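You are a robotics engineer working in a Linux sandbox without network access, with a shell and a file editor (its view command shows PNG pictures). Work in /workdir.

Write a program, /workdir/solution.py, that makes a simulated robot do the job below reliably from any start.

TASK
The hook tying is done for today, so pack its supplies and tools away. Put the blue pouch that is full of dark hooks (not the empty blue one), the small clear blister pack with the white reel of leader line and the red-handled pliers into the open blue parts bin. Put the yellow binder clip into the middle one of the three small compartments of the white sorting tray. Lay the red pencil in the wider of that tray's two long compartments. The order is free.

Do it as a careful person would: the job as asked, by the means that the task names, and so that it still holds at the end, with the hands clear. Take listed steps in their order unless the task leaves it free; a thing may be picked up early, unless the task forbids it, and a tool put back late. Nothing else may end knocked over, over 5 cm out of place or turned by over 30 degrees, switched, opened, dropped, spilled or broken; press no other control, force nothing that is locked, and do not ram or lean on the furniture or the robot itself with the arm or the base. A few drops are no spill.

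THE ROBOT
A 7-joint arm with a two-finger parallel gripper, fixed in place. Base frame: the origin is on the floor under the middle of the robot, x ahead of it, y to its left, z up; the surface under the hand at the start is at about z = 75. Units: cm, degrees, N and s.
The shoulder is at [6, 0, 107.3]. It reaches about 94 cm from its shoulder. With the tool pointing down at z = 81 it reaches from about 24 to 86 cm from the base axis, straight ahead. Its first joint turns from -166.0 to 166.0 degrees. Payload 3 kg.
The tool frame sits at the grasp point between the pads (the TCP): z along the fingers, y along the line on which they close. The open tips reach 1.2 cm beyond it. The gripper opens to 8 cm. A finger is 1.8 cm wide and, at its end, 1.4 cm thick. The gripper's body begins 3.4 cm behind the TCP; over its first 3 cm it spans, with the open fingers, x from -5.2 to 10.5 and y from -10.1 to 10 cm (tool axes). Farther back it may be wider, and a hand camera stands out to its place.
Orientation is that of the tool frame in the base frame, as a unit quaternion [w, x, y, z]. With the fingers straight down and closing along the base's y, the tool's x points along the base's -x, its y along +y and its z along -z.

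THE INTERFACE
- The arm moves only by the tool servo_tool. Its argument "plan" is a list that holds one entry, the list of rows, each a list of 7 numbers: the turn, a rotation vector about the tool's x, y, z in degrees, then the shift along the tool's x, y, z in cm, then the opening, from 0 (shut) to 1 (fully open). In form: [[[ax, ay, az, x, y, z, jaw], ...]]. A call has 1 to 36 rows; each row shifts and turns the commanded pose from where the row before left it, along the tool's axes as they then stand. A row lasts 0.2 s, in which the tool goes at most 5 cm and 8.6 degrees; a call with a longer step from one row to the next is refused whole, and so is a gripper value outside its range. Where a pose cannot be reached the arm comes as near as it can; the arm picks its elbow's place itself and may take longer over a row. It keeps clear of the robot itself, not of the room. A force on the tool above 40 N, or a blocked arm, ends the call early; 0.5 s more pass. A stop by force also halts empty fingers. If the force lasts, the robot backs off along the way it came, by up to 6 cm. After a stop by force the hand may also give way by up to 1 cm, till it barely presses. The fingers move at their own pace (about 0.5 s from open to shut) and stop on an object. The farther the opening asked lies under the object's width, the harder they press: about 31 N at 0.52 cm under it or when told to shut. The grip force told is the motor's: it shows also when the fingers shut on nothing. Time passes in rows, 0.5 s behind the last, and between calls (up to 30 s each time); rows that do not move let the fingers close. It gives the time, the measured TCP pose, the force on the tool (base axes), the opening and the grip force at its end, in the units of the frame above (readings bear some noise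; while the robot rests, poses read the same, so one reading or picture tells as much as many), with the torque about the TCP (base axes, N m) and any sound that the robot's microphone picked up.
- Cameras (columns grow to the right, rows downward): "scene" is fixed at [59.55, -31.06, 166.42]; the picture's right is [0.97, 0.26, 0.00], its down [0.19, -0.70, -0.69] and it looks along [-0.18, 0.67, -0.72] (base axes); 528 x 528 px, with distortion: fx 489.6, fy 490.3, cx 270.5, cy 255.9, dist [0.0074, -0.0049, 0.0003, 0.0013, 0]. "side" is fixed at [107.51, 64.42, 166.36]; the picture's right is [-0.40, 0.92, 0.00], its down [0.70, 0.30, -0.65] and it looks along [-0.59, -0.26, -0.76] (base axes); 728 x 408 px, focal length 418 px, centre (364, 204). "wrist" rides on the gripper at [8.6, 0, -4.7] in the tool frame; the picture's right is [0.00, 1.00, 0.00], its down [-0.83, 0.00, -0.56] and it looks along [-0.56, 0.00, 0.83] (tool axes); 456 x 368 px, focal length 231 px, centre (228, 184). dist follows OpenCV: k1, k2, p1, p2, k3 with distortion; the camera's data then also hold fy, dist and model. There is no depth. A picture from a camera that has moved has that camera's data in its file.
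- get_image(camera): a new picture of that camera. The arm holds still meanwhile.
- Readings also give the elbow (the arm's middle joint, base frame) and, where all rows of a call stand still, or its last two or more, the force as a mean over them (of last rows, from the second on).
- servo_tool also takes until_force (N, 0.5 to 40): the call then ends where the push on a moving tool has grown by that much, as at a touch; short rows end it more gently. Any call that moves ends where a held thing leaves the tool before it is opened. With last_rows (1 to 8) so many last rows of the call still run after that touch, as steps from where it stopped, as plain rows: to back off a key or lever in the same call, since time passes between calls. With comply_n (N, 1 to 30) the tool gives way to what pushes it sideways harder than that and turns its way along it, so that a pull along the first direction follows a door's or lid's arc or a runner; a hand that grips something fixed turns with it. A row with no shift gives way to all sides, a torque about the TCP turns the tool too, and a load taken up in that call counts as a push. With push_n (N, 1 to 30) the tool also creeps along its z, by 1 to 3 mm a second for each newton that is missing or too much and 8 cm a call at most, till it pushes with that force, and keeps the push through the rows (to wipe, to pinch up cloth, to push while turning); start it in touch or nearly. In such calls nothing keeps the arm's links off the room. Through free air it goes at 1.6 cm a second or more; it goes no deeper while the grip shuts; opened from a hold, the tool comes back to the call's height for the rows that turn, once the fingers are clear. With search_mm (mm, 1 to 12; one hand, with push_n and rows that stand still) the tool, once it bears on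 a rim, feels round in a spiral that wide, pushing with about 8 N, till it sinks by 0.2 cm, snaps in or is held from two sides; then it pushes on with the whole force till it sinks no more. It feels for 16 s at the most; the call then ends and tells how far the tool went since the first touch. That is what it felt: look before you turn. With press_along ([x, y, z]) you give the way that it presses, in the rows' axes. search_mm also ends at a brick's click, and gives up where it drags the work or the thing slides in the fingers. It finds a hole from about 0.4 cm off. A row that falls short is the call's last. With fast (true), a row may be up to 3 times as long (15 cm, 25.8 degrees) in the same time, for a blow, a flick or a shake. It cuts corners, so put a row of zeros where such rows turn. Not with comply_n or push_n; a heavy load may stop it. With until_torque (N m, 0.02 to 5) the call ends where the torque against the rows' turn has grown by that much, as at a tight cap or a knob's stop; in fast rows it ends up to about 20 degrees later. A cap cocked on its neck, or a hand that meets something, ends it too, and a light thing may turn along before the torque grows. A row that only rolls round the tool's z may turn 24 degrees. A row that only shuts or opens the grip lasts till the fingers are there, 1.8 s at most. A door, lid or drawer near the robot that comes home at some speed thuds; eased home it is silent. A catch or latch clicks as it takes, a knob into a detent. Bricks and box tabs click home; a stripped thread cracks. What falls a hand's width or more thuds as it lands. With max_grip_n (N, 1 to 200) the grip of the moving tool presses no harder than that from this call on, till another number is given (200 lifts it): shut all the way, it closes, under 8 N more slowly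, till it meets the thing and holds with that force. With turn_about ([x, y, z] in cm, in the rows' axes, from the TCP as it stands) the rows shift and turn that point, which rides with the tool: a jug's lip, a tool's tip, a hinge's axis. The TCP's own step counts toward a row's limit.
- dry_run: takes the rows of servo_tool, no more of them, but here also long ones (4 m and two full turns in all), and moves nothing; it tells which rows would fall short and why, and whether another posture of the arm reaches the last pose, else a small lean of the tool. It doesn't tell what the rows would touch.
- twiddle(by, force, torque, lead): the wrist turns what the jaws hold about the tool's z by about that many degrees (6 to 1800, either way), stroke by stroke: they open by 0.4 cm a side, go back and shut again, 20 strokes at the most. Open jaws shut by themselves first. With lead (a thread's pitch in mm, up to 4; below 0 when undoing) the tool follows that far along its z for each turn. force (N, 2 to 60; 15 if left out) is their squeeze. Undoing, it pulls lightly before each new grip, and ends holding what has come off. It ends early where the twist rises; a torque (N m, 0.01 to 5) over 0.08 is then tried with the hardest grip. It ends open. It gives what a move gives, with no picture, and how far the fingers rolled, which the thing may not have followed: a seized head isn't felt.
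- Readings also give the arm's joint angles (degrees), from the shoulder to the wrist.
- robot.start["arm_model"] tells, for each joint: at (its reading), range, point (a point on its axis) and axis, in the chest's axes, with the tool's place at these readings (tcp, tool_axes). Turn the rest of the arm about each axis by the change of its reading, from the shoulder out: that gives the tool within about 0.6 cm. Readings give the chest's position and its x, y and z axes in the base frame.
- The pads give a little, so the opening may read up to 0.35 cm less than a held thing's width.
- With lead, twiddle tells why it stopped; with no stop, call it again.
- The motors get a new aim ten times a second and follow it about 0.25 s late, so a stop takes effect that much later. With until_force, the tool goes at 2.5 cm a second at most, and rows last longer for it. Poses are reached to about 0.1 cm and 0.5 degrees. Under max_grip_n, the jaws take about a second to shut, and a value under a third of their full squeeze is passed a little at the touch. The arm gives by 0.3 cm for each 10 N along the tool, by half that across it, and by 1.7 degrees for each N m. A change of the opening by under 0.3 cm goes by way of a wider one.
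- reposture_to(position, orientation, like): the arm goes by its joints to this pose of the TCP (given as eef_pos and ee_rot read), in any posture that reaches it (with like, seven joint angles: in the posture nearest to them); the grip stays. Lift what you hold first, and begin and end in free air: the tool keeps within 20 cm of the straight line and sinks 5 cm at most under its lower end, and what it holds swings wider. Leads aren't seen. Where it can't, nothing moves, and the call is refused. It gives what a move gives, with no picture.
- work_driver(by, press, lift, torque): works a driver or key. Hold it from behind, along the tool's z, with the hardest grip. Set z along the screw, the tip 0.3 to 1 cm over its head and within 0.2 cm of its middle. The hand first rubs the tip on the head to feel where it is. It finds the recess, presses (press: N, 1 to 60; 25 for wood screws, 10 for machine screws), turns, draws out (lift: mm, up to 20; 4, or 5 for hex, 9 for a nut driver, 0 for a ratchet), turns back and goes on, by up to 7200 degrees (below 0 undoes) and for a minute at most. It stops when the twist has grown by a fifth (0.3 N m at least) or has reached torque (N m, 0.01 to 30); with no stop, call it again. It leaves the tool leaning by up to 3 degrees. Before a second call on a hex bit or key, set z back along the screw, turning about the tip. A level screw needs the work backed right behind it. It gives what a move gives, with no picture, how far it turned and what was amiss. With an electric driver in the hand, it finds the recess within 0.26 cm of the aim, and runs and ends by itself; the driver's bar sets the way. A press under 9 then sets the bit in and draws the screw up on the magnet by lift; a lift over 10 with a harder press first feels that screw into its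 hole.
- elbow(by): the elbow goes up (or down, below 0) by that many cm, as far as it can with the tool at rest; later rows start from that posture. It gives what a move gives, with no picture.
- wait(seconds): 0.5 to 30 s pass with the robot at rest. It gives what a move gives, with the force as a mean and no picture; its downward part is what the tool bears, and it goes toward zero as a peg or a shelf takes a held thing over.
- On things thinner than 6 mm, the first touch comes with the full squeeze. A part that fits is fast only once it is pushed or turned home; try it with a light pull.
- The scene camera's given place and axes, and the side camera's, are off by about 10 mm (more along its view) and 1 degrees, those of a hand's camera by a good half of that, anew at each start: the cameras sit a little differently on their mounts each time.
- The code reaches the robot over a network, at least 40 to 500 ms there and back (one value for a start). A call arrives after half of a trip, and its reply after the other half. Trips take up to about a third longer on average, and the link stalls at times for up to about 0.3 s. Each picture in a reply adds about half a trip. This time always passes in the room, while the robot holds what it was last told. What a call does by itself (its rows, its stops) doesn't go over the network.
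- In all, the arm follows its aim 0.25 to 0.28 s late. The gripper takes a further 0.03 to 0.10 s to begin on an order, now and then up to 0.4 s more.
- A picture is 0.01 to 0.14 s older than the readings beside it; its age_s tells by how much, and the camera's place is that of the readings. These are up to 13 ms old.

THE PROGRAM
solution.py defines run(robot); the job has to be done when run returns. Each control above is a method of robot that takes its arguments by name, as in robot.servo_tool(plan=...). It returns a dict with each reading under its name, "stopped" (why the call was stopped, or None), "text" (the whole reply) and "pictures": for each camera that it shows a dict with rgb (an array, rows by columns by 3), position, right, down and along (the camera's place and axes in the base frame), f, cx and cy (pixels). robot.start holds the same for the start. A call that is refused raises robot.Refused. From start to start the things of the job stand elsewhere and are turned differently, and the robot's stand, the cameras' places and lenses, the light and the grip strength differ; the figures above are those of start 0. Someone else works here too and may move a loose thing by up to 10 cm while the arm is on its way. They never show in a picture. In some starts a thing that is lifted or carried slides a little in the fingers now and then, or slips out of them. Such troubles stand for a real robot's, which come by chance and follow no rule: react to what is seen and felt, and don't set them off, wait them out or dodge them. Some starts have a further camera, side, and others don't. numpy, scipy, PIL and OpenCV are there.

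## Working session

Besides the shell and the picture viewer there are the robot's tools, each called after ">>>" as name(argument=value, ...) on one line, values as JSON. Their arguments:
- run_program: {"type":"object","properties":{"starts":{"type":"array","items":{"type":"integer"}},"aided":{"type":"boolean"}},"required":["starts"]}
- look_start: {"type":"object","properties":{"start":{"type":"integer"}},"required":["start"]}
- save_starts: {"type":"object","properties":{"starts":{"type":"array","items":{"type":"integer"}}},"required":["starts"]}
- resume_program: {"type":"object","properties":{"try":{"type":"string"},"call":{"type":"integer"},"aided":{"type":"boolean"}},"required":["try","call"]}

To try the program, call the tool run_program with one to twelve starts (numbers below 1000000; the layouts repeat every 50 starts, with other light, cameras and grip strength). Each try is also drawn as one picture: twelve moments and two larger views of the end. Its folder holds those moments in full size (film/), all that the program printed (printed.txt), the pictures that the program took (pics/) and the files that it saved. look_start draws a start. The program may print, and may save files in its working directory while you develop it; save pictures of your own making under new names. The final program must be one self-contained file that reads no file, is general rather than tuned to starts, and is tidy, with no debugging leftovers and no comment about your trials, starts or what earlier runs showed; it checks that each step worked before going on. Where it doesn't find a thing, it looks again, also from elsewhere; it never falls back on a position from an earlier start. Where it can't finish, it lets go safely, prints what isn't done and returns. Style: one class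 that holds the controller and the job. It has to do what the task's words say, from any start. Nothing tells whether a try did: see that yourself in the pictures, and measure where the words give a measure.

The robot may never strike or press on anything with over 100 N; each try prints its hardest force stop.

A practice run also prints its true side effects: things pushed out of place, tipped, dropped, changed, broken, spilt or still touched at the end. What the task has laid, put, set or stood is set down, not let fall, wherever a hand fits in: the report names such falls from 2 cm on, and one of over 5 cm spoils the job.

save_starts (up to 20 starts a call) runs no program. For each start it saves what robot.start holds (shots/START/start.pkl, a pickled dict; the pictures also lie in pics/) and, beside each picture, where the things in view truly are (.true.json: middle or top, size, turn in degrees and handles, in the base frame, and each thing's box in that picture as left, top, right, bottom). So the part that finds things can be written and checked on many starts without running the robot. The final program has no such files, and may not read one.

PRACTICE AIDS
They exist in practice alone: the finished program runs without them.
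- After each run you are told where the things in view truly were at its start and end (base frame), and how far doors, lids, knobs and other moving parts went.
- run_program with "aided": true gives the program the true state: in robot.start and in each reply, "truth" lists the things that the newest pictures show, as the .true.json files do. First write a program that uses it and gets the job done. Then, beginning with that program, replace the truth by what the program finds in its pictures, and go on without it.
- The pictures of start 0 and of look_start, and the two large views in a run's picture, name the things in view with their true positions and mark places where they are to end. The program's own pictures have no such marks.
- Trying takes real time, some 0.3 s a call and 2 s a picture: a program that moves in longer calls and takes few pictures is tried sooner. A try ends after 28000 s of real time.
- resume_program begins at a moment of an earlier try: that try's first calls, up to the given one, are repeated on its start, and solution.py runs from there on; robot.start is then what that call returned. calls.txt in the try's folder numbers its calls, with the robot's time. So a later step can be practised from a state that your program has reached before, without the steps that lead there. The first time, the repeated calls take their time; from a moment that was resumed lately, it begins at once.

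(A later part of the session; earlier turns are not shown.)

```bash
cd /workdir; sed -n 330,720p dev/main.py
```

```text
        for heading, pitch in itertools.product(now + np.arange(-180, 180, 10), {tilt, 22, 10, 0}):
            rot = self.hand(heading, pitch)
            pos = point[:3] - rot @ (spin(1, -CAMERA_TILT)[:, 2] * distance + CAMERA_AT)
            if self.reachable(pos, rot) and pos[2] > TABLE + 14:
                arm = self.posture(pos, rot)
                cramp = max(0, 15 - arm.lean) + max(0, 35 - arm.bend) / 2
                options.append((abs(self.state_of(pos, rot)[5] - now) / 12 + abs(pitch - tilt) + cramp, pos, rot))
        if not options:
            nearer = polar(np.clip(np.hypot(*(point[:3] - SHOULDER)[:2]) - 4, 35, 90), bearing(point), point[2])
            return self.look_at(nearer, distance + 1, tilt, yaw)
        self.travel(*min(options, key=lambda option: option[0])[1:])
        return self.snap()

    # ------------------------------------------------------------------ pictures

    def view_of(self, picture, on_wrist):
        """A picture as maps of colour classes, with its camera and the hand masked out."""
        rgb = picture['rgb'].astype(np.float32)
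        top, low = rgb.max(2), rgb.min(2)
        neutral = (low > 90) & (top < 245) & (top < 1.4 * low)
        if neutral.sum() > 300:
            cast = np.median(rgb[neutral] / rgb[neutral].mean(1, keepdims=True), 0)
            rgb /= cast
        r, g, b = cv2.split(rgb)
        cloth, white = np.percentile(rgb.max(2), [12, 98])
        level = (rgb.max(2) - cloth) / max(white - cloth, 120.0)
        maps = np.zeros((*r.shape, UNSEEN + 1), np.float32)
        maps[..., RED] = ramp((r - np.maximum(g, b)) / (r + 25), 0.15, 0.35)
        maps[..., YELLOW] = ramp((np.minimum(r, g) - b - 0.7 * np.abs(r - g)) / (g + 25), 0.09, 0.26)
        blueness = (b - (r + g) / 2) / (b + 40)
        maps[..., BLUE] = ramp(blueness, 0.25, 0.42)
        maps[..., SOLID] = ramp(level, 0.13, 0.36)
        maps[..., LIGHT] = maps[..., SOLID] * (1 - maps[..., [RED, YELLOW, BLUE]].max(2))
        maps[..., PALE] = maps[..., LIGHT] * (1 - ramp(blueness, 0.17, 0.25))
        maps[..., GREY] = (rgb.mean(2) - cloth) / max(white - cloth, 120.0)
        reddish = cv2.dilate(maps[..., RED], np.ones((7, 7), np.uint8))
        dark = 1 - np.max([ramp(level, 0.2, 0.45), maps[..., BLUE], reddish], 0)
        around = cv2.medianBlur(picture['rgb'][..., 1].copy(), 9)
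        maps[..., THIN] = ramp(np.abs(picture['rgb'][..., 1] - around.astype(np.float32)), 5, 25)
        maps[..., HOOKS] = (ramp(cv2.blur(maps[..., THIN], (11, 11)), 0.15, 0.35)
                            * ramp(cv2.blur(dark, (11, 11)), 0.1, 0.35))
        blank = np.eye(UNSEEN + 1)[UNSEEN]
        maps[[0, -1]] = maps[:, [0, -1]] = blank
        view = SimpleNamespace(
            maps=maps, on_wrist=on_wrist, eye=np.array(picture['position'], float),
            axes=np.array([picture[k] for k in ('right', 'down', 'along')], float),
            focal=np.array([picture['f'], picture.get('fy', picture['f'])]),
            centre=np.array([picture['cx'], picture['cy']]), dist=picture.get('dist'))
        maps[..., FILM] = maps[..., BLUE]
        if 'bin' in self.where:
            box = to_base(lattice(-7.5, 7.5, -11.8, 11.8, 0, 12.5, 1.5), self.where['bin'])
            maps[..., FILM] *= 1 - self.silhouette(view, [box])
        if on_wrist:
            parts = [*self.finger_points(self.gap), self.load]
            hidden = self.silhouette(view, [part @ self.rot.T + self.pos for part in parts])
            hidden[-12:] = 1
            if self.covered is not None:
                hidden[self.covered] = 1
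            pad = 15 if self.mount.any() else 45
            maps[cv2.dilate(hidden, np.ones((pad, pad), np.uint8)) > 0] = blank
        return view

    def silhouette(self, view, bodies):
        """A mask of the pixels that some convex bodies, given as points, cover in a view."""
        mask = np.zeros(view.maps.shape[:2], np.uint8)
        for points in bodies:
            points = points[(points - view.eye) @ view.axes[2] > 1.0]
            if len(points):
                cv2.fillConvexPoly(mask, cv2.convexHull(self.project(view, points).astype(np.int32)), 1)
        return mask

    def snap(self, camera='wrist'):
        picture = self.robot.get_image(camera=camera)['pictures'][camera]
        return self.view_of(picture, camera == 'wrist')

    def camera_of(self, view, mount=None):
        """Place and axes of a view's camera, corrected for how it sits on the wrist."""
        if not view.on_wrist:
            return view.eye, view.axes
        mount = self.mount if mount is None else mount
        return (view.eye + mount[:3] @ view.axes,
                Rotation.from_rotvec(mount[3:], degrees=True).as_matrix() @ view.axes)

    def project(self, view, points):
        eye, axes = self.camera_of(view)
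        q = (points - eye) @ axes.T
        xy = q[..., :2] / np.maximum(q[..., 2:], 1e-3)
        if view.dist is not None:
            rr = np.minimum((xy ** 2).sum(-1, keepdims=True), 1.0)
            xy = xy * (1 + rr * (view.dist[0] + rr * (view.dist[1] + rr * view.dist[4])))
        return np.clip(xy * view.focal + view.centre, -5000, 5000)

    def sample(self, view, points):
        """The view's colour classes at points in space."""
        pixels = np.clip(self.project(view, points), 0, np.array(view.maps.shape[1::-1]) - 1.001)
        whole = pixels.astype(int)
        col, row = whole[..., 0], whole[..., 1]
        part = (pixels - whole).astype(np.float32)
        a, b = part[..., :1], part[..., 1:]
        return ((view.maps[row, col] * (1 - a) + view.maps[row, col + 1] * a) * (1 - b)
                + (view.maps[row + 1, col] * (1 - a) + view.maps[row + 1, col + 1] * a) * b)

    # ------------------------------------------------------------------ finding things

    @staticmethod
    @functools.lru_cache(maxsize=None)
    def appearance(name, swing):
        """How a thing looks: groups of (colour class, weight, points in its frame)."""
        step = 0.5 if name in ('bin', 'tray') else 0.3 if 'pouch' in name else 0.15
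        grid = lattice(-16.5, 16.5, -16.5, 16.5, 0, 0, step)
        x, y = grid[:, 0], grid[:, 1]

        def box(x0, x1, y0, y1):
            return np.maximum(np.maximum(x0 - x, x - x1), np.maximum(y0 - y, y - y1))

        def band(colour, weight, distance, near, far, z):
            return colour, weight, grid[(distance > near) & (distance <= far)] + (0, 0, z)

        def patch(colour, weight, distance, z, inner=9.0, outer=0.9):
            return [band(colour, weight, distance, -inner, 0, z),
                    band(colour, -weight, distance, 0, outer, z)]

        if name == 'bin':
            rim = box(-7.5, 7.5, -11.8, 11.8)
            return [band(BLUE, 1.0, rim, -9, 0, 12.5), band(BLUE, -1.0, rim, 0, 2.5, 12.5)]
        if name == 'tray':
            return patch(LIGHT, 1.0, box(-13, 13, -8.5, 8.5), 3.4, outer=2.0)
        if name == 'pliers':
            along, out, _ = (np.c_[x - PIVOT, np.abs(y), 0 * x] @ spin(2, -swing) + (PIVOT, 0, 0)).T
            across = np.abs(out - np.interp(along, *HANDLE_LINE))
            handles = np.maximum(across - HANDLE_RADIUS, np.abs(along + 3.5) - 5.1)
            head = box(3.2, 8.3, -0.75, 0.75)
            return [*patch(RED, 0.8, handles, 0.9), band(LIGHT, 0.2, head, -9, 0, 1.0),
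                    band(RED, -0.5, head, -9, 0, 1.0)]
        if name == 'pack':
            card, reel = box(-3.1, 3.1, -4.4, 4.4), np.hypot(x, y)
            return [band(LIGHT, 0.8, card, -1.0, 0, 0.3), band(SOLID, -1.0, card, 0, 1.0, 0.3),
                    band(LIGHT, 0.2, reel, -1, 1.8, 1.7)]
        if name == 'pouch':
            lump = np.hypot(x, y)
            return [band(FILM, 0.8, lump, 2.8, 5.2, 1.0), band(FILM, -0.8, lump, 8.0, 9.5, 1.0),
                    band(HOOKS, 0.45, lump, -1, 2.8, 1.6), band(BLUE, -0.55, lump, -1, 2.2, 1.6)]
        if name == 'empty pouch':
            middle = np.hypot(x, y)
            return [band(FILM, 1.35, middle, -1, 4.6, 1.0), band(FILM, -1.2, middle, 5.5, 8.5, 1.0),
                    band(HOOKS, 0.35, middle, -1, 3.5, 1.4)]
        if name == 'clip':
            wires, beside = box(1.7, 3.4, -0.8, 0.8), box(-3.4, 3.4, -3.4, 3.4)
            beside[(box(-1.7, 1.7, -1.9, 1.9) < 0) | (box(0, 4, -1.2, 1.2) < 0)] = 9
            return [*patch(YELLOW, 0.9, box(-1.13, 1.13, -1.3, 1.3), 0.9),
                    band(THIN, 0.3, wires, -9, 0, 1.0), band(THIN, -0.3, beside, -9, 0, 1.0)]
        return patch(RED, 1.1, box(-6.7, 6.7, -0.35, 0.35), 0.4, outer=1.0)

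    def look_of(self, name):
        """How a thing looks now. Once handled, the pouch may show its back, like the empty one."""
        either_side = name == 'pouch' and self.crumpled and 'empty pouch' in self.where
        return self.appearance('empty pouch' if either_side else name, self.swing)

    def search(self, name, view, centre, radius, rest=TABLE):
        """The best few (score, pose) for a thing within a radius of a point, in one view."""
        groups = self.look_of(name)
        step = 0.6 if name in ('bin', 'tray') else 0.4 if 'pouch' in name else 0.25
        half = int(max(np.hypot(*p[:, :2].T).max() for _, _, p in groups) / step) + 2
        size = fft.next_fast_len(2 * (int(radius / step) + half), real=True)
        u, v = np.meshgrid(*[(np.arange(size) - size // 2) * step] * 2)
        height = rest + groups[0][2][0, 2]
        maps = self.sample(view, np.dstack([u + centre[0], v + centre[1], np.full(u.shape, height)]))
        used = sorted({colour for colour, _, _ in groups} | {UNSEEN})
        spectra = fft.rfft2(maps[..., used].transpose(2, 0, 1))
        best, yaws = np.full(u.shape, -9.0), np.zeros(u.shape)
        period = 360 if name in ('pliers', 'clip') else 1 if 'pouch' in name else 180
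        for yaw in range(0, period, {'pencil': 4, 'clip': 15}.get(name, 7)):
            kernels = np.zeros((len(used), size, size), np.float32)
            for colour, weight, points in groups:
                col, row = -np.rint((points @ spin(2, yaw).T)[:, :2] / step).astype(int).T
                np.add.at(kernels[used.index(colour)], (row, col), weight / len(points))
                np.add.at(kernels[-1], (row, col), 0.6 * min(weight, 0) / len(points))
            score = fft.irfft2((spectra * fft.rfft2(kernels)).sum(0), u.shape)
            yaws[score > best] = yaw
            best = np.maximum(best, score)
        best[np.hypot(u, v) > radius] = -9
        found = []
        for _ in range(3):
            at = np.unravel_index(best.argmax(), best.shape)
            found.append((best[at], np.array([u[at] + centre[0], v[at] + centre[1], rest, yaws[at]])))
            best[np.hypot(u - u[at], v - v[at]) < 0.6 * half * step + 2] = -9
        return found

    def refine(self, name, views, pose):
        """Fits a thing's look closely to some views, and its height if two show it; gives (score, pose)."""
        terms = []
        for view in views:
            groups = [(c, w, p[self.sample(view, to_base(p, pose))[:, UNSEEN] < 0.01], len(p))
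                      for c, w, p in self.look_of(name)]
            if all(len(p) > 0.4 * whole for _, _, p, whole in groups):
                terms.append((view, np.vstack([p for _, _, p, _ in groups]),
                              np.concatenate([np.full(len(p), c) for c, _, p, _ in groups]),
                              np.concatenate([np.full(len(p), w / len(p)) for _, w, p, _ in groups])))
        if not terms:
            return 0.0, pose

        stiffness = 0.02 if len(terms) > 1 else 0.5

        def misfit(trial):
            scores = [self.sample(view, to_base(points, trial))[np.arange(len(points)), colours] @ weights
                      for view, points, colours, weights in terms]
            return stiffness * abs(trial[2] - pose[2]) + 1e-4 * abs(trial[3] - pose[3]) - np.mean(scores)

        simplex = np.vstack([pose, pose + np.diag([0.4, 0.4, 0.4, 4.0])])
        fit = minimize(misfit, pose, method='Nelder-Mead',
                       options=dict(initial_simplex=simplex, xatol=0.03, fatol=1e-3, maxfev=250))
        return -fit.fun, fit.x

    @staticmethod
    def outline(name):
        """Points on a container's upper edges, and their outward normals."""
        a, b, z, corner = (7.55, 11.8, 12.5, 1.5) if name == 'bin' else (13.0, 8.5, 3.4, 2.5)
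        front = 6.9 if name == 'bin' else z
        sides = [(lattice(corner - a, a - corner, b, b, z, z, 0.7), (0, 1, 0)),
                 (lattice(corner - a, a - corner, -b, -b, front, front, 0.7), (0, -1, 0)),
                 (lattice(a, a, corner - b, b - corner, z, z, 0.7), (1, 0, 0)),
                 (lattice(-a, -a, corner - b, b - corner, z, z, 0.7), (-1, 0, 0))]
        return (np.vstack([p for p, _ in sides]),
                np.vstack([np.tile(n, (len(p), 1)) for p, n in sides]).astype(float))

    def edges(self, name, view, pose, reach):
        """Looks for a container's edge across each outline point: rays, and which are seen and found."""
        points, normals = self.outline(name)
        t = np.arange(-reach - 0.4, reach + 0.41, 0.04)
        lines = to_base(points[:, None] + normals[:, None] * t[:, None], pose)
        maps = self.sample(view, lines)
        profile = maps[..., BLUE if name == 'bin' else GREY]
        drop = -np.gradient(cv2.GaussianBlur(profile, (0, 0), 2, sigmaY=0.01), axis=1) / 0.04
        peak = (drop * (np.abs(t) <= reach)).argmax(1)
        strength = drop[np.arange(len(peak)), peak]
        weights = np.clip(drop - 0.4 * strength[:, None], 0, None) * (np.abs(t - t[peak, None]) < 0.4) + 1e-9
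        spots = (lines * weights[..., None]).sum(1) / weights.sum(1)[:, None]
        eye, axes = self.camera_of(view)
        to_eye = to_local(eye, pose) - points
        overhang = 0.2 if name == 'tray' else -0.05
        seen = (maps[..., UNSEEN].max(1) < 0.01) & ((to_eye * normals).sum(1) < overhang * to_eye[:, 2])
        return (spots - eye) @ axes.T, seen, seen & (strength > 0.35)

    def fit_container(self, name, views, pose, calibrate=False):
        """Fits the bin's or tray's edges to views, if asked with the wrist camera's mount; till that
        is known, the height may give a little. Gives (share of the edges in sight that fit, pose)."""
        points, normals = self.outline(name)
        pose = np.array([pose[0], pose[1], TABLE, pose[3]])
        stiffness = (0.01, 0.01, 10.0 if calibrate or self.mount.any() else 0.05, 0.01)
        for reach in (2.0, 1.2, 0.7, 0.4):
            sightings = [self.edges(name, view, pose, reach) for view in views]
            before = np.array([pose[0], pose[1], TABLE, pose[3]])

            def offsets(x):
                out = []
                for view, (rays, _, found) in zip(views, sightings):
                    eye, axes = self.camera_of(view, x[4:] if calibrate else self.mount)
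                    rays = rays[found] @ axes
                    spots = eye + rays * ((x[2] + points[found, 2] - eye[2]) / rays[:, 2])[:, None]
                    out.append(((to_local(spots, x[:4]) - points[found]) * normals[found]).sum(1))
                return np.concatenate([*out, stiffness * (x[:4] - before), 0.05 * x[4:]])

            guess = np.r_[pose, self.mount if calibrate else []]
            fit = least_squares(offsets, guess, loss='cauchy', f_scale=reach / 8)
            pose = fit.x[:4]
            if calibrate:
                self.mount = fit.x[4:]
        fitting = np.abs(fit.fun[:-len(guess)]) < 0.3
        facing = np.vstack([normals[found] for _, _, found in sightings])[fitting]
        if np.abs(facing).sum(0)[:2].min() < 5 or abs(pose[2] - TABLE) > 3:
            return 0.0, pose
        return fitting.sum() / sum(seen.sum() for _, seen, _ in sightings), pose

    def divider_contrast(self, view, pose):
        """How clearly the tray's two short dividers show where this pose puts them."""
        strip = lattice(-6.0, 6.0, -6.0, -1.5, 3.0, 3.0, 0.15)
        grey = self.sample(view, to_base(strip, pose))[:, GREY].reshape(-1, len(np.unique(strip[:, 0])))
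        slope = np.abs(np.gradient(np.median(grey, 0)))
        near = np.abs(np.abs(np.unique(strip[:, 0])) - 3.9) < 0.9
        return slope[near].mean() / 0.15

    def match(self, name, view, centre, radius, rest=TABLE):
        """The best (score, pose) of a thing near a point, in a close view; notes how it lies."""
        results = []
        for swing in SWINGS if name == 'pliers' else (self.swing,):
            self.swing = swing
            results += [(*self.fit(name, view, pose), swing) if score > 0.2 else (0.0, pose, swing)
                        for score, pose in self.search(name, view, centre, radius, rest)[:2]
                        if not self.claimed(name, pose)]
            if any(score > 0.85 for score, _, _ in results):
                break
        score, pose, self.swing = max(results, key=lambda result: result[0], default=(0.0, centre, self.swing))
        return score, pose

    def fit(self, name, view, pose):
        """Improves a rough pose; a container is also tried the other way round."""
        if name == 'bin':
            return max((self.fit_container(name, [view], pose + (0, 0, 0, turn)) for turn in (0, 180)),
                       key=lambda result: result[0])
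        if name == 'tray':
            score, pose = self.fit_container(name, [view], pose)
            sides = [(self.divider_contrast(view, p), p) for p in (pose, pose + (0, 0, 0, 180))]
            (other, _), (contrast, pose) = sorted(sides, key=lambda side: side[0])
            return score * (contrast > max(0.12, 3 * other)), pose
        return self.refine(name, [view], pose)

    def find_tall_things(self, views, centre):
        """Blocks for light things near a point that stand as high as the hand's body.
        A column holds one if it is seen light, all the way up, from every side."""
        step = 0.5
        u, v = np.meshgrid(*[np.arange(-24, 24.1, step)] * 2)
        misses, votes, top_views = np.zeros(u.shape), np.zeros(u.shape), np.zeros(u.shape)
        for view, z in itertools.product(views, (3.0, 6.0, 9.0, 11.6)):
            maps = self.sample(view, np.dstack([u + centre[0], v + centre[1], np.full(u.shape, TABLE + z)]))
            seen = maps[..., UNSEEN] < 0.01
            light = cv2.morphologyEx(maps[..., LIGHT], cv2.MORPH_CLOSE, np.ones((3, 3), np.uint8))
            misses += seen & (light < 0.3)
            votes += seen
            top_views += seen * (z > 10)
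        filled = ((misses <= 0.04 * votes) & (top_views >= 3)).astype(np.uint8)
        blocks = []
        for contour in cv2.findContours(filled, cv2.RETR_EXTERNAL, cv2.CHAIN_APPROX_NONE)[0]:
            (col, row), (a, b), yaw = cv2.minAreaRect(contour)
            if cv2.contourArea(contour) * step ** 2 > 9:
                a, b = (a + 2) * step / 2, (b + 2) * step / 2
                pose = np.array([centre[0] - 24 + col * step, centre[1] - 24 + row * step, TABLE, yaw])
                blocks.append((pose, (-a, a, -b, b, 12.6)))
        return blocks

    def sweep(self):
        """Looks over the table from above and with the fixed cameras; gives (view, its middle, radius)."""
        scene = self.robot.start['pictures']['scene']
        along = np.array(scene['along'])
        middle = bearing(scene['position'] + along * (TABLE - scene['position'][2]) / along[2])
        angles = middle + np.array([-24, 4, 32, 60])
        if bearing(self.pos) > angles.mean():
            angles = angles[::-1]
        views = []
        for angle in angles:
            spot = polar(60, angle, TABLE)
            views.append((self.look_at(spot, 48, 28, angle + 90), spot, 38))
        fixed = [camera for camera in self.robot.start['pictures'] if camera != 'wrist']
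        return views + [(self.snap(camera), polar(58, middle + 12, TABLE), 62) for camera in fixed]

    def claimed(self, name, pose):
        """Whether a place lies on another thing that could be mistaken for this one."""
        others = [(self.where[other], other) for other in LOOKALIKES.get(name, ()) if other in self.where]
        return any((np.abs(to_local(pose[:3], at)[:2]) < np.abs(BLOCKS[other])[:, :4].max(0)[1::2] + 0.5).all()
                   for at, other in others)

    def candidates(self, name, views):
        """Likely poses of a thing in wide views, the best first."""
        found = [(score - 0.1 * (not view.on_wrist), pose) for view, spot, radius in views
                 for score, pose in self.search(name, view, spot, radius) if score > 0.35]
        distinct = []
        for _, pose in sorted(found, key=lambda item: -item[0]):
            if (28 < np.hypot(*(pose[:3] - SHOULDER)[:2]) < 105 and not self.claimed(name, pose)
                    and all(np.hypot(*(pose - p)[:2]) > 8 for p in distinct)):
                distinct.append(pose)
        return distinct[:3]

    def inspect(self, name, guess):
        """Looks closely near a guess, if need be from other sides too; tells if the thing is there."""
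        distance = {'bin': 36, 'tray': 29, 'pouch': 29}.get(name, 26)
        yaw = None
        for tilt in (CAMERA_TILT, 15, CAMERA_TILT, 15):
            view = self.look_at(np.array([*guess[:2], TABLE]), distance + 3 * (tilt < 20), tilt, yaw)
            score, pose = self.match(name, view, guess, 14)
            if score < 0.3 and yaw is not None:
                return False
            if score > SURE[name] and np.hypot(*(pose - guess)[:2]) < 5:
                self.close_view, self.where[name] = view, pose
                return True
            if score > 0.3 and np.hypot(*(pose - guess)[:2]) >= 5:
                guess = pose
            else:
                yaw = self.state_of(*self.aim)[5]
                yaw += 80 if yaw < bearing(guess) + 45 else -80
        return False

    def find(self, name):
        """Finds a thing where it was last seen, else wherever the wide views show it; tells if it did."""
        def guesses():
            if name in self.where:
                yield self.where[name]
            yield from self.candidates(name, self.overview)
            self.overview = self.sweep()
            yield from self.candidates(name, self.overview)

        tried = []
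        for guess in guesses():
```

```bash
cd /workdir; sed -n 720,1110p dev/main.py
```

```text
        for guess in guesses():
            if sum(np.hypot(*(guess - other)[:2]) < 4 for other in tried) < 2:
                tried.append(guess)
                if self.attempt(self.inspect, name, guess):
                    return True
        return False

    def require(self, name):
        if not self.find(name):
            raise RuntimeError(f'could not find the {name}')
        return self.where[name]

    def survey(self):
        """Finds the containers and the things, and calibrates the wrist camera on the tray."""
        self.overview = self.sweep()
        tray = self.require('tray')
        views = [self.close_view] + [view for view, _, _ in self.overview if view.on_wrist]
        views += [self.look_at(tray, 28, 12, bearing(tray) + turn) for turn in (170, -10)]
        self.where['tray'] = self.fit_container('tray', views, tray, calibrate=True)[1]
        for name in ('bin', *GOALS):
            for pose in self.candidates(name, self.overview)[:1]:
                self.where[name] = pose
        pouch = self.require('pouch')
        outward = spin(2, bearing(pouch))
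        views = [self.close_view] + [view for view, _, _ in self.overview if view.on_wrist]
        for offset, tilt, turn in (((4, 15, 0), 25, 180), ((4, -15, 0), 25, 180), ((2, 0, 4), -8, 80),
                                   ((4, 0, 0), 0, 0), ((2, 0, 4), -8, -80)):
            views.append(self.look_at(pouch[:3] + outward @ offset, 42, tilt, bearing(pouch) + turn))
        self.tall = self.find_tall_things(views, pouch)
        for pose in self.candidates('empty pouch', [(view, pouch, 30) for view in views])[:1]:
            self.where['empty pouch'] = pose
        self.require('bin')
        return True

    # ------------------------------------------------------------------ choosing grips and places

    def straddles(self, name, x, heading, twist, opening):
        """Whether the open fingers, turned against a thing by a twist, come down clear of it."""
        if name == 'pliers':
            along, out, _ = spin(2, abs(twist)) @ (-0.9, opening / 2, 0) + (x, 0, 0)
            handle = np.interp(along, *HANDLE_LINE) + (PIVOT - along) * np.tan(np.radians(self.swing))
            return out > handle + HANDLE_RADIUS + 0.25
        tight = (name == 'clip' and opening < 4.0) or (name == 'pack' and heading % 180 == 0)
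        return not (tight and twist)

    def grips(self, name):
        """Ways to take a thing, each with how much worse it is: the place along the thing, the hand's
        heading to it, the twist by which the closing fingers turn it, the hand's lean and its opening."""
        spots, headings, twists, openings = {0: 0}, {0: 0, 180: 0}, (0,), {FULL_GAP: 0}
        pitches, rolls = (0, 10, 20, -10), {0: 0}
        if name == 'pliers':
            spots, twists = {-1.5: 0, -0.3: 2, -2.8: 2, 0.8: 5, 1.8: 7}, (0, 15, -15, 30, -30)
        elif name == 'pack':
            headings, twists, rolls = {90: 0, 270: 0, 0: 8, 180: 8}, (0, 15, -15), {0: 0, 6: 5, -6: 5}
        elif name == 'pouch':
            headings, pitches, rolls = dict.fromkeys(range(0, 360, 15), 0), (0, 8, 16), {0: 0, 6: 12, -6: 12}
        elif name == 'clip':
            twists, openings, rolls = (0, 20, -20), {4.6: 0, 3.6: 4}, {0: 0, 6: 3, -6: 3}
        else:
            spots, twists = {-6: 0, 6: 0, -4: 3, 4: 3, 0: 9}, (0, 15, -15, 30, -30, 45, -45)
            openings, pitches, rolls = {2.6: 0}, (0, 10, 20, 28, 35, -10), {0: 0, 6: 12, -6: 12}
        for x, heading, twist, opening, pitch, roll in itertools.product(
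                spots, headings, twists, openings, pitches, rolls):
            failed = [(old.heading, old.twist) for old in self.tried[name] if old.x == x]
            if (heading, twist) not in failed and self.straddles(name, x, heading, twist, opening):
                cost = (spots[x] + headings[heading] + openings[opening] + rolls[roll]
                        + abs(twist) / 5 + abs(pitch) / 6 + 4 * len(failed))
                if name == 'pencil':
                    cost += 0.5 * (x * (heading - 90) > 0) + abs(twist * pitch) / 80
                    opening += abs(twist) / 25
                yield cost, SimpleNamespace(x=x, heading=heading, twist=twist, pitch=pitch, roll=roll,
                                            opening=opening)

    def resting(self, name):
        """A thing's pose, at the height of the table or of the part of the tray that it lies on."""
        pose = self.where[name]
        x0, x1, y0, y1, _ = BLOCKS[name][0]
        under = to_base(lattice(0.7 * x0, 0.7 * x1, 0.5 * y0, 0.5 * y1, 0, 0, 0.2), pose)
        tray = np.array([(*self.where['tray'], *block) for block in BLOCKS['tray']])
        return np.array([*pose[:2], self.ground(under, tray, 0.0).max(), pose[3]])

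    def grip_pose(self, grip, pose):
        """The tool's pose for a grip on a thing, with the fingertips on what the thing rests on."""
        rot = self.hand(pose[3] + grip.heading + grip.twist, grip.pitch, grip.roll)
        pos = to_base((grip.x, 0, 0), pose) - 0.75 * rot[:, 2]
        pos[2] = pose[2] - (np.vstack(self.finger_points(grip.opening)) @ rot[2]).min()
        return pos, rot

    def load_of(self, name, grip):
        """Points of a thing in the tool's frame, once the fingers have squared it up."""
        if name == 'pouch':
            return lattice(-5.0, 5.0, -3.5, 3.5, 0.0, 6.0, 1.8) @ spin(1, grip.pitch)
        square = SimpleNamespace(**{**vars(grip), 'twist': 0})
        pos, rot = self.grip_pose(square, np.zeros(4))
        points = np.vstack([lattice(x0, x1, y0, y1, z, z, 1.0)
                            for x0, x1, y0, y1, top in BLOCKS[name] for z in (0, top)])
        return (points - pos) @ rot

    def choose_grip(self, name):
        """The best grip that is in reach, keeps clear and allows putting the thing away, or None."""
        pose, blocks = self.resting(name), self.obstacles(name)
        options = []
        for cost, grip in self.grips(name):
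            pos, rot = self.grip_pose(grip, pose)
            if not (self.reachable(pos, rot) and self.reachable(pos + (0, 0, HOVER), rot)):
                continue
            if grip.twist and self.lowest(pos, rot, self.load_of(name, grip), blocks, 0.0) > pos[2] + 1.0:
                if name != 'pencil':
                    continue
                cost += 6
            points = np.vstack([self.body + (0, 0, 0.4), *self.finger_points(grip.opening)])
            for margin, penalty in ((2.0, 0), (1.1, 3), (0.5, 9)):
                if self.lowest(pos, rot, points, blocks, margin) < pos[2] + 0.3:
                    options.append((cost + penalty + max(0.0, 1.5 - self.spare_reach(pos, rot)), grip))
                    break
        useless = set()
        for _, grip in sorted(options, key=lambda option: option[0]):
            hold = (grip.x, grip.heading, grip.pitch, grip.roll)
            if hold not in useless and self.choose_place(name, grip) is not None:
                return grip
            useless.add(hold)
        return None

    def pushes(self, name):
        """Ways to shift a thing: a spot for the fingertips and their moves, each with how far it takes
        the thing's point there along. All are in the thing's frame."""
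        moves = [spin(2, angle)[:, 0] * length for angle in range(0, 360, 15) for length in (1.5, 3.0, 5.0)]
        for spot in TOP_SPOTS[name]:
            yield np.array([*spot, 0.15]), [(move, move * (0.3 if name in SIDE_SPOTS else 0.8)) for move in moves]
        for (x, y), side in itertools.product(SIDE_SPOTS.get(name, ()), (1, -1)):
            y += max(0.0, PIVOT - x) * np.tan(np.radians(self.swing)) * (name == 'pliers')
            yield np.array([x, side * y, 0.3 * BLOCKS[name][0][4]]), [(move, move * (1 - 0.7 / np.linalg.norm(move))) for move in moves
                                                  if -side * move[1] > 0.85 * np.linalg.norm(move)]

    def choose_drag(self, name):
        """The tool's pose with the shut fingertips at a thing, and the shift that gives it most room."""
        pose, blocks = self.resting(name), self.obstacles(name)
        outline = np.vstack([lattice(*block[:4], 0, 0, 0.8) for block in BLOCKS[name]])
        gyration = (outline ** 2).sum(1).mean()
        across = lattice(0, 0, -10, 10, 0, 0, 1.0) if name in SIDE_SPOTS else outline
        points = np.vstack([self.body, *self.finger_points(0.0)])

        def crowding(spot, slide):
            turn = np.cross(spot, slide)[2] / (gyration + spot @ spot)
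            after = np.r_[to_base(slide - np.cross((0, 0, turn), spot), pose), pose[3] + np.degrees(turn)]
            way = [to_base(outline, pose + part * (after - pose)) for part in (0.3, 0.6, 1.0)]
            room = np.vstack([way[-1][::4], to_base(across, after)[::1 + len(across) // 30]])
            bumps = sum(np.maximum(self.ground(at, blocks, 0.0) - pose[2], 0).mean() for at in way)
            near = sum(np.maximum(self.ground(room, blocks, margin) - pose[2], 0).mean() for margin in range(8))
            return 10 * bumps + near + max(0.0, np.hypot(*(after[:3] - SHOULDER)[:2]) - 75)

        def clear(pos, rot):
            return (self.reachable(pos, rot)
                    and self.lowest(pos, rot, points, blocks, 0.4) < pos[2] + 0.4 * BLOCKS[name][0][4])

        options = []
        for spot, moves in self.pushes(name):
            hands = [self.hand(yaw, pitch) for pitch in (0, -15, 20, -25, 40) for yaw in range(0, 360, 20)]
            starts = [(to_base(spot, pose) - TIP * rot[:, 2] + (0, 0, 0.9 * abs(rot[2, 0])), rot) for rot in hands]
            starts = [(pos, rot) for pos, rot in starts if clear(pos, rot) and self.reachable(pos + (0, 0, HOVER), rot)]
            options += [(crowding(spot, slide), spin(2, pose[3]) @ move, starts) for move, slide in moves if starts]
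        for _, shift, starts in sorted(options, key=lambda option: option[0]):
            for pos, rot in starts:
                if clear(pos + shift, rot):
                    return pos, rot, shift
        raise RuntimeError(f'there is no room to get at the {name}')

    def choose_place(self, name, grip):
        """The tool's pose that brings a held thing lowest into its compartment, or None."""
        container, (x0, x1, y0, y1) = GOALS[name]
        home, blocks, load = self.where[container], self.obstacles(name), self.load_of(name, grip)
        width, play = HOLDS[name]
        points = np.vstack([self.body, *self.finger_points(np.mean(width) + play),
                            load if name != 'pouch' else np.empty((0, 3))])
        if container == 'bin':
            shifts = list(itertools.product((0, 1.3, -1.3), (-0.5, -2.5)))
            leans = itertools.product((0, 10, -10, 20, -20), (0, 10, -10))
        else:
            shifts = [(0, 0)]
            leans = itertools.product((0, 5, -5, 9, -9, 12, -12, 20), {0, -grip.roll})
        best = None
        for heading, (pitch, roll) in itertools.product((0, 90, 180, 270), leans):
            rot = self.hand(home[3] + heading, grip.pitch + pitch, grip.roll + roll)
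            spread = load @ rot.T @ spin(2, home[3])
            low, high = spread.min(0), spread.max(0)
            for shift in shifts:
                at = np.array([(x0 + x1) / 2 + shift[0], (y0 + y1) / 2 + shift[1], 8.0]) - (low + high) / 2
                room = min(*(at + low)[:2] - (x0, y0), *(x1, y1) - (at + high)[:2])
                pos = to_base(at, home)
                if room < 0.6 or self.spare_reach(pos, rot) < -2:
                    continue
                margin = 0.4 if container == 'tray' else 0.7
                pos[2] = self.lowest(pos, rot, points, blocks, margin) + 0.4 * margin
                cost = (pos[2] + spread[:, 2].mean() + (abs(pitch) + abs(roll)) / (40 if name == 'pencil' else 8)
                        + 0.5 * np.hypot(*shift) / 1.3 * (name != 'pack') + max(0.0, 1.8 - room)
                        + 0.004 * abs(self.state_of(pos, rot)[5] - bearing(pos) - 45))
                if (best is None or cost < best[0]) and self.reachable(pos, rot) and \
                        self.reachable(pos + (0, 0, 10), rot) and pos[2] < TABLE + BLOCKS[container][0][4] + 2:
                    best = (cost, pos, rot)
        return None if best is None else best[1:]

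    # ------------------------------------------------------------------ the job

    def confirm(self, name):
        """A picture that shows a thing still lying where it was found."""
        view, pose = self.snap(), self.where[name]
        score, now = self.refine(name, [view], pose)
        if score < 0.6 * SURE[name] or np.hypot(*(now - pose)[:2]) > 2.5 or abs(now[3] - pose[3]) > 15:
            raise RuntimeError(f'the {name} did not stay in place')
        return view

    def pick(self, name, grip):
        """Comes down on a thing, making sure on the way that it is still there, and lifts it."""
        pos, rot = self.grip_pose(grip, self.resting(name))
        self.jaw = grip.opening
        self.travel(pos + (0, 0, HOVER), rot)
        self.where[name] = self.refine(name, [self.close_view, self.confirm(name)], self.where[name])[1]
        pos, rot = self.grip_pose(grip, self.resting(name))
        pos[2] += CLEARANCE[name]
        self.taken_from = (pos, rot)
        self.move(pos + (0, 0, 3.3), rot, speed=10.0)
        self.confirm(name)
        self.tried[name].append(grip)
        self.close_on(name, pos)
        if name != 'pouch' and self.pos[2] > pos[2] + 0.3:
            self.set_jaw(self.gap + 1.0)
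            self.close_on(name, pos)
        self.load = self.load_of(name, grip)
        self.rise(2.0, speed=4.0)
        if name == 'pouch':
            self.rise(6.0, speed=6.0)
            self.covered = self.snap().maps[..., BLUE] > 0.3
        self.check_hold(name)
        self.tried[name].clear()

    def close_on(self, name, pos):
        """Feels its way down the last stretch to a grip and shuts the fingers."""
        touched = self.move(pos + (0, 0, 0.9), until_force=TOUCH) or self.move(pos, speed=1.0, until_force=TOUCH)
        if self.pos[2] > pos[2] + (3.5 if name == 'pouch' else 0.8):
            raise RuntimeError(f'a finger landed on something beside the {name}')
        if name == 'pouch':
            self.press()
            self.crumpled = True
        elif touched:
            self.rise(CLEARANCE[name])
        elif not -0.04 < self.pos[2] - pos[2] < 0.06:
            self.rise(pos[2] - self.pos[2], until_force=TOUCH)
        self.set_jaw(0.0, max_grip_n=SQUEEZE.get(name, 200))
        self.check_hold(name)

    def drag_free(self, name):
        """Pushes or draws a thing a little way out of a place that leaves no room for a grip."""
        pos, rot, shift = self.choose_drag(name)
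        self.jaw = 0.0
        self.travel(pos + (0, 0, HOVER), rot)
        self.move(pos + (0, 0, 3.3), speed=10.0)
        if self.move(pos, speed=1.5, until_force=TOUCH):
            self.press()
        self.move(self.aim[0] + shift, speed=1.5, until_force=3 * PRESS)
        self.rise(2.0, speed=4.0)
        self.where[name][:2] += shift[:2] / 2
        self.tried[name].clear()

    def check_hold(self, name):
        least, most = HOLDS[name][0]
        if not least < self.gap < most:
            raise RuntimeError(f'no proper hold on the {name}')

    def deliver(self, name, grip):
        """Carries the held thing to its container, checks that this is still there and sets it down inside."""
        container = GOALS[name][0]
        rim = TABLE + BLOCKS[container][0][4]
        pos, rot = self.choose_place(name, grip)
        load = self.load
        hover = max(rim + 6.0, rim + 2.0 - (load @ rot[2]).min())
        self.travel(np.array([*pos[:2], hover]), rot, skip=name)
        _, seen, found = self.edges(container, self.snap(), self.where[container], 0.5)
        if seen.sum() > 8 and found.sum() < 0.65 * seen.sum():
            raise RuntimeError(f'the {container} did not stay in place')
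        self.check_hold(name)
        if self.move(pos, rot, speed=2.5, until_force=TOUCH):
            if self.pos[2] > max(rim - 1.0, pos[2] + 1.0):
                raise RuntimeError(f'something keeps the {name} from going in')
            self.rise(0.2)
        self.check_hold(name)
        self.let_go(name)
        self.where[name] = np.array([*(pos + rot @ load.mean(0))[:2], TABLE, 0.0])
        self.move(np.array([*pos[:2], hover]), speed=10.0)

    def let_go(self, name):
        self.load, self.covered = np.empty((0, 3)), None
        self.set_jaw(self.gap + HOLDS[name][1])

    def is_home(self, name, pose):
        """Whether a pose puts a thing's main part inside its compartment."""
        container, (x0, x1, y0, y1) = GOALS[name]
        half = {'pencil': 7.0, 'clip': 0.7}.get(name, 0.0)
        ends = to_local(to_base(lattice(-half, half, 0, 0, 0, 0, 7.0), pose), self.where[container])[:, :2]
        return bool(((ends > (x0 + 0.1, y0 + 0.1)) & (ends < (x1 - 0.1, y1 - 0.1))).all())

    def shows_inside(self, name, view):
        """Whether a view of its container shows a thing in its compartment."""
        container, (x0, x1, y0, y1) = GOALS[name]
        if container == 'tray':
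            score, pose = self.match(name, view, self.where[container], 11, TABLE + 0.4)
            return score > 0.35 and self.is_home(name, pose)
        colour, width, area = SIGNS[name]
        u, v = np.meshgrid(np.arange(x0, x1, 0.2), np.arange(y0, y1, 0.2))
        floor = self.sample(view, to_base(np.dstack([u, v, np.full(u.shape, 2.0)]), self.where[container]))
        disc = cv2.getStructuringElement(cv2.MORPH_ELLIPSE, (round(width / 0.2),) * 2)
        return cv2.morphologyEx(floor[..., colour].copy(), cv2.MORPH_OPEN, disc).sum() * 0.2 ** 2 > area

    def lies_in_place(self, name):
        """Looks into the container, if need be from other sides too, for the thing in its compartment."""
        container, (x0, x1, y0, y1) = GOALS[name]
        self.jaw = FULL_GAP
        yaw = None
        for tilt in (CAMERA_TILT, 26, CAMERA_TILT):
            middle = to_base(((x0 + x1) / 2, (y0 + y1) / 2, 0), self.where[container])
            view = self.look_at(middle, 34 if container == 'bin' else 26, tilt, yaw)
            fitting, pose = self.match(container, view, self.where[container], 12)
            if fitting > 0.6:
                self.where[container] = pose
                if self.shows_inside(name, view):
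                    return True
            yaw = self.state_of(*self.aim)[5]
            yaw += 70 if yaw < bearing(middle) + 45 else -70
        return False

    def put_back(self, name):
        pos, rot = self.taken_from
        self.rise(3.0, speed=5.0)
        self.travel(pos + (0, 0, 5.0), rot, skip=name)
        self.move(pos + (0, 0, 0.2), speed=2.0, until_force=TOUCH)

    def recover(self, name):
        """After a failed step: sets down what is still held, and lifts the open hand clear."""
        self.overview = []
        if len(self.load):
            self.set_jaw(0.0)
            if self.gap > HOLDS[name][0][0]:
                self.attempt(self.put_back, name)
            else:
                back = self.where[name][:2] - self.pos[:2]
                self.where[name][:2] = self.pos[:2] + back * 8.0 / max(np.hypot(*back), 8.0)
        if self.jaw == 0:
            self.let_go(name)
        self.attempt(self.rise, 6.0)
        self.jaw = FULL_GAP

    def transfer(self, name):
        grip = self.choose_grip(name)
        if grip is None:
            self.drag_free(name)
            return False
        self.pick(name, grip)
        self.deliver(name, grip)
        return True

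    def pack_away(self, name):
        """Tries till a thing is seen in its compartment; tells if it is."""
        for _ in range(ATTEMPTS):
            if not self.find(name) or self.is_home(name, self.where[name]):
                break
            if not self.attempt(self.transfer, name):
                self.recover(name)
                self.require(GOALS[name][0])
            elif self.lies_in_place(name):
                return True
        return self.lies_in_place(name)

    def attempt(self, step, *arguments):
        """Runs a step; if it meets trouble, says so and gives False."""
        try:
            return step(*arguments)
        except self.troubles as trouble:
            print(f'Trouble: {trouble}')
            return False

    def do_job(self):
        if self.attempt(self.survey) or self.attempt(self.survey):
            for name in [*GOALS] * 2:
                if name not in self.packed and self.attempt(self.pack_away, name):
                    self.packed.add(name)
        self.attempt(self.travel, polar(50, bearing(self.pos), TABLE + 35), self.hand(self.state_of(*self.aim)[5]))
        missing = [name for name in GOALS if name not in self.packed]
        print('Not put away: ' + ', '.join(missing) if missing else 'Everything is put away.')


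def run(robot):
    Packer(robot).do_job()
```

```bash
cd /workdir; cat dev/trailer.py dev/x8.py dev/build.sh dev/tr.sh dev/sv2.py dev/off.py dev/ed.py; ls runs | tail -30
```

```text
# ---- development logging
import pickle as _pk, time as _tm, traceback as _tb
np.set_printoptions(precision=2, suppress=True, linewidth=200)
_F = None; _LOG = []; _D = [0]
def _fmt(v):
    if isinstance(v, SimpleNamespace): return 'V%d' % v.id if hasattr(v, 'id') else str({k: x for k, x in vars(v).items()})
    if isinstance(v, np.ndarray): return 'R' if v.shape == (3, 3) else str(v)
    if isinstance(v, (list, tuple)): return '(' + ','.join(_fmt(x) for x in v) + ')'
    if isinstance(v, (float, np.floating)): return '%.2f' % v
    return str(v)
def _w(s): _F.write('  ' * _D[0] + s + '\n'); _F.flush()
def _wrap(name, pre=False):
    f = getattr(Packer, name)
    def g(self, *a, **k):
        if pre: _w('> %s%s' % (name, _fmt(a)))
        _D[0] += pre
        try: r = f(self, *a, **k)
        except Exception as e:
            _D[0] -= pre; _w('! %s %r' % (name, e)); raise
        _D[0] -= pre
        if not pre or r is not None: _w('%s%s = %s' % (name, '' if pre else _fmt(a), _fmt(r)))
        return r
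    setattr(Packer, name, g)
class _Robot:
    def __init__(s, r): s.r = r; s.start = r.start; s.Refused = r.Refused; s.n = 0
    def __getattr__(s, k):
        def call(**a):
            o = getattr(s.r, k)(**a); s.n += 1
            if k == 'get_image': s.last = o
            elif 'eef_pos' in o:
                snd = [l for l in o['text'].split('\n') if 'sound' in l or 'heard' in l or 'reach' in l]
                _w(('' if k == 'servo_tool' else k + ' ') + '#%d t%.0f p%s g%.2f F%s T%s q%s %s %s' % (s.n, o['time_s'], o['eef_pos'], o['finger_gap'], o['ft_force'], o['torque'], [int(a) for a in o['joint angles']], (o['stopped'] or '')[:60], snd or ''))
            return o
        return call
def run(robot):
    global _F
    _F = open('trace.txt', 'w'); rb = _Robot(robot); snap = Packer.snap
    def snap2(self, camera='wrist'):
        v = snap(self, camera); v.id = len(_LOG); pic = dict(rb.last['pictures'][camera])
        _LOG.append(dict(pic=pic, cam=camera, p=self.pos.copy(), R=self.rot.copy(), gap=self.gap, load=self.load.copy(), mount=self.mount.copy(), truth=rb.last.get('truth'), tag='#%d' % rb.n, where=dict(self.where)))
        return v
    Packer.snap = snap2
    for n in TRACE_PRE: _wrap(n, True)
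    for n in TRACE: _wrap(n)
    t0 = _tm.process_time(); P = Packer(rb)
    try: MAIN(P)
    except Exception: _w(_tb.format_exc()); print(_tb.format_exc()[-600:])
    _w('mount %s cpu %.0f' % (P.mount, _tm.process_time() - t0))
    _pk.dump(_LOG, open('log.pkl', 'wb'))
TRACE_PRE = ['drag_free', 'find', 'pick', 'deliver', 'recover', 'lies_in_place', 'survey', 'sweep', 'choose_grip']
TRACE = ['choose_drag', 'match', 'find_tall_things', 'choose_place', 'shows_inside']
def MAIN(P): P.do_job()
def MAIN(P):
    rng = np.random.default_rng(int(abs(P.robot.start['pictures']['scene']['position'][0]) * 1000))
    deliver = Packer.deliver; done = set()
    def drop(self, name, grip):
        if name in done: return deliver(self, name, grip)
        done.add(name); c = GOALS[name][0]; home = self.where[c]
        d = to_local(self.where[name][:3], home); half = np.array((7.5, 11.8) if c == 'bin' else (13, 8.5))
        k = int(np.argmax(np.abs(d[:2]) - half)); at = np.clip(d[:2], -half * .7, half * .7); at[k] = np.sign(d[k]) * (half[k] + rng.uniform(2.5, 5) + 2 * (name == 'pouch'))
        pos = to_base((*at, 22 if c == 'bin' else 10), home); now = self.state_of(*self.aim)[5]
        yaws = [y for y in home[3] + rng.uniform(-15, 15) + np.array([0, 180]) + 90 * (k == 0)]
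        pitch = 60 if name == 'pouch' else 0
        if name == 'pouch': yaws = [bearing(pos) + rng.uniform(-20, 20)]
        for y in yaws:
            if self.reachable(pos, self.hand(y, pitch)): break
        self.travel(pos, self.hand(y, pitch), skip=name); self.set_jaw(self.gap + 3)
        self.set_jaw(0.0); raise RuntimeError('let go of the ' + name)
    Packer.deliver = drop
    P.do_job()
#!/bin/bash
cd /workdir; cat dev/main.py dev/trailer.py $1 > solution.py; python -m py_compile solution.py
#!/bin/bash
# tr.sh run from to
sed 's/ T\[[^]]*\]//; s/((V.*38),(V[^=]*=/ =/; s/{.x.: \(.*\), .heading.: \(.*\), .twist.: \(.*\), .pitch.: \(.*\), .roll.: \(.*\), .opening[^}]*}/<\1 h\2 t\3 p\4 r\5>/; s/stopped in row [0-9]*: the force.*/TOUCH/; s/  */ /g' /workdir/runs/$1/trace.txt | cut -c1-${W:-160} | sed -n "${2:-1},${3:-\$}p"
import sys,glob,pickle,cv2,numpy as np; sys.path.insert(0,'/workdir/dev')
from mont import mont
# sv2.py cols scale run:idx,idx run:idx ...
ims=[];labs=[]
for a in sys.argv[3:]:
    r,ii=a.split(':'); L=pickle.load(open('/workdir/runs/'+r+'/log.pkl','rb'))
    for k in [k for a in ii.split(',') for k in (range(int(a.split('-')[0]),int(a.split('-')[1])+1) if '-' in a else [int(a)]) if k<len(L)]:
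        ims.append(cv2.resize(L[k]['pic']['rgb'][...,::-1].copy(),(456,368))); labs.append(r.replace('start','')+' V%d'%k)
mont(ims,int(sys.argv[1]),'/workdir/dev/a.png',scale=float(sys.argv[2]),labels=labs)
import sys; sys.path.insert(0,'/workdir/dev')
import numpy as np, pickle
from data import *
np.set_printoptions(precision=2,suppress=True,linewidth=170)
exec(open('/workdir/dev/main.py').read())
_P=Packer
def Packer():
    return _P(SimpleNamespace(Refused=KeyError,start=dict(ee_rot=[0,0,1,0],eef_pos=[30,30,110],finger_gap=8,**{'joint angles':[0]*7})))
NAMES={'pliers':'pliers','pack':'leader line pack','pouch':'hook pouch','clip':'binder clip','pencil':'pencil','bin':'blue bin','tray':'sorting tray'}
def tpose(T,n):
    if n=='tray' and 'sorting tray' not in T:
        t=T['slot']; return np.r_[to_base([0,-2.05,0],np.r_[t['top'][:2],75,t['yaw']]),t['yaw']]
    t=T.get(NAMES[n]) or T.get({'bin':'parts bin','clip':'clip jaw'}[n]); c=t.get('centre',t.get('top')); yaw=t.get('yaw')
    if yaw is None:
        k=np.array(t['corners']); d=k[1]-k[0]; yaw=np.degrees(np.arctan2(d[1],d[0]))
    off={'pliers':(0,.85,0),'clip':(-1,0,0),'pouch':(0,1.2,0)}.get(n,(0,0,0))
    return np.r_[to_base(off,np.r_[c[:2],75,yaw]),yaw]
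def mkview(P,l):
    P.pos,P.rot,P.gap=l['p'],l['R'],l['gap']; P.load=l.get('load',np.empty((0,3))); return P.view_of(l['pic'],l['cam']=='wrist')
def err(n,pose,tp):
    per=180 if n in('pencil','pack') else 360
    return np.r_[to_local(pose[:3],tp),(pose[3]-tp[3]+per/2)%per-per/2]
class Ed:
    def __init__(s,f='/workdir/dev/main.py'): s.f=f; s.s=open(f).read()
    def rep(s,a,b):
        assert s.s.count(a)==1,(a,s.s.count(a)); s.s=s.s.replace(a,b)
    def cut(s,a,b,new):
        assert s.s.count(a)==1,(a,s.s.count(a)); i=s.s.index(a); j=s.s.index(b,i); s.s=s.s[:i]+new+s.s[j:]
    def save(s): open(s.f,'w').write(s.s)
022_start25
022_start26
022_start27
022_start28
022_start29
022_start30
022_start31
022_start32
022_start33
022_start34
023_start29
023_start33
024_start29
024_start33
025_start17
025_start20
025_start30
025_start31
025_start32
025_start33
026_start17
026_start31
026_start67
026_start70
026_start78
026_start81
027_start23
027_start26
027_start3
027_start8
```

```bash
cd /workdir; W=170 dev/tr.sh 027_start23 > /tmp/t23.txt; grep -n "thud\|sound\|> pick\|> deliver\|> drag" /tmp/t23.txt | cut -c1-200; ls runs/027_start23 runs/027_start23/pics | head -20
```

```text
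39:> pick(pliers,<-1.5 h0 t0 p0 r0>)
58:> pick(pliers,<-1.5 h0 t0 p0 r0>)
72:#62 t114 p[60.89, -18.04, 96.83] g7.97 F[-0.2, -0.4, 0.3] q[-3, 12, -15, 119, 4, 49, 24] ['heard: thud']
89:> drag_free(pliers)
108:> drag_free(pliers)
130:> pick(pliers,<-2.8 h180 t0 p20 r0>)
138:> deliver(pliers,<-2.8 h180 t0 p20 r0>)
180:> pick(pliers,<-1.5 h0 t0 p0 r0>)
187:> deliver(pliers,<-1.5 h0 t0 p0 r0>)
205:> pick(pack,<0 h90 t0 p-10 r0>)
215:#169 t328 p[40.24, -29.87, 96.71] g8.02 F[0.0, 0.3, -0.3] q[-40, -7, 0, 143, 0, 43, -89] ['heard: thud']
287:> pick(pouch,<0 h0 t0 p0 r0>)
316:> pick(pouch,<0 h15 t0 p16 r0>)
325:> deliver(pouch,<0 h15 t0 p16 r0>)
343:> pick(clip,<0 h0 t0 p10 r0>)
372:> drag_free(clip)
392:> drag_free(clip)
412:> drag_free(clip)
433:> drag_free(clip)
453:> drag_free(clip)
490:> pick(pencil,<6 h0 t0 p10 r0>)
518:> pick(pencil,<-6 h180 t45 p0 r0>)
524: #393 t771 p[53.66, 24.21, 76.27] g0.54 F[0.6, 0.2, 1.9] q[29, 31, -1, 128, 3, 20, 92] ['heard: thud']
526:> deliver(pencil,<-6 h180 t45 p0 r0>)
638:> drag_free(clip)
684:> pick(pencil,<-6 h180 t0 p0 r0>)
runs/027_start23:
calls.txt
film
film.png
log.pkl
pics
printed.txt
solution.py
trace.txt

runs/027_start23/pics:
000_scene.json
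000_scene.png
000_side.json
000_side.png
000_wrist.json
000_wrist.png
002_wrist.json
002_wrist.png
005_wrist.json
```

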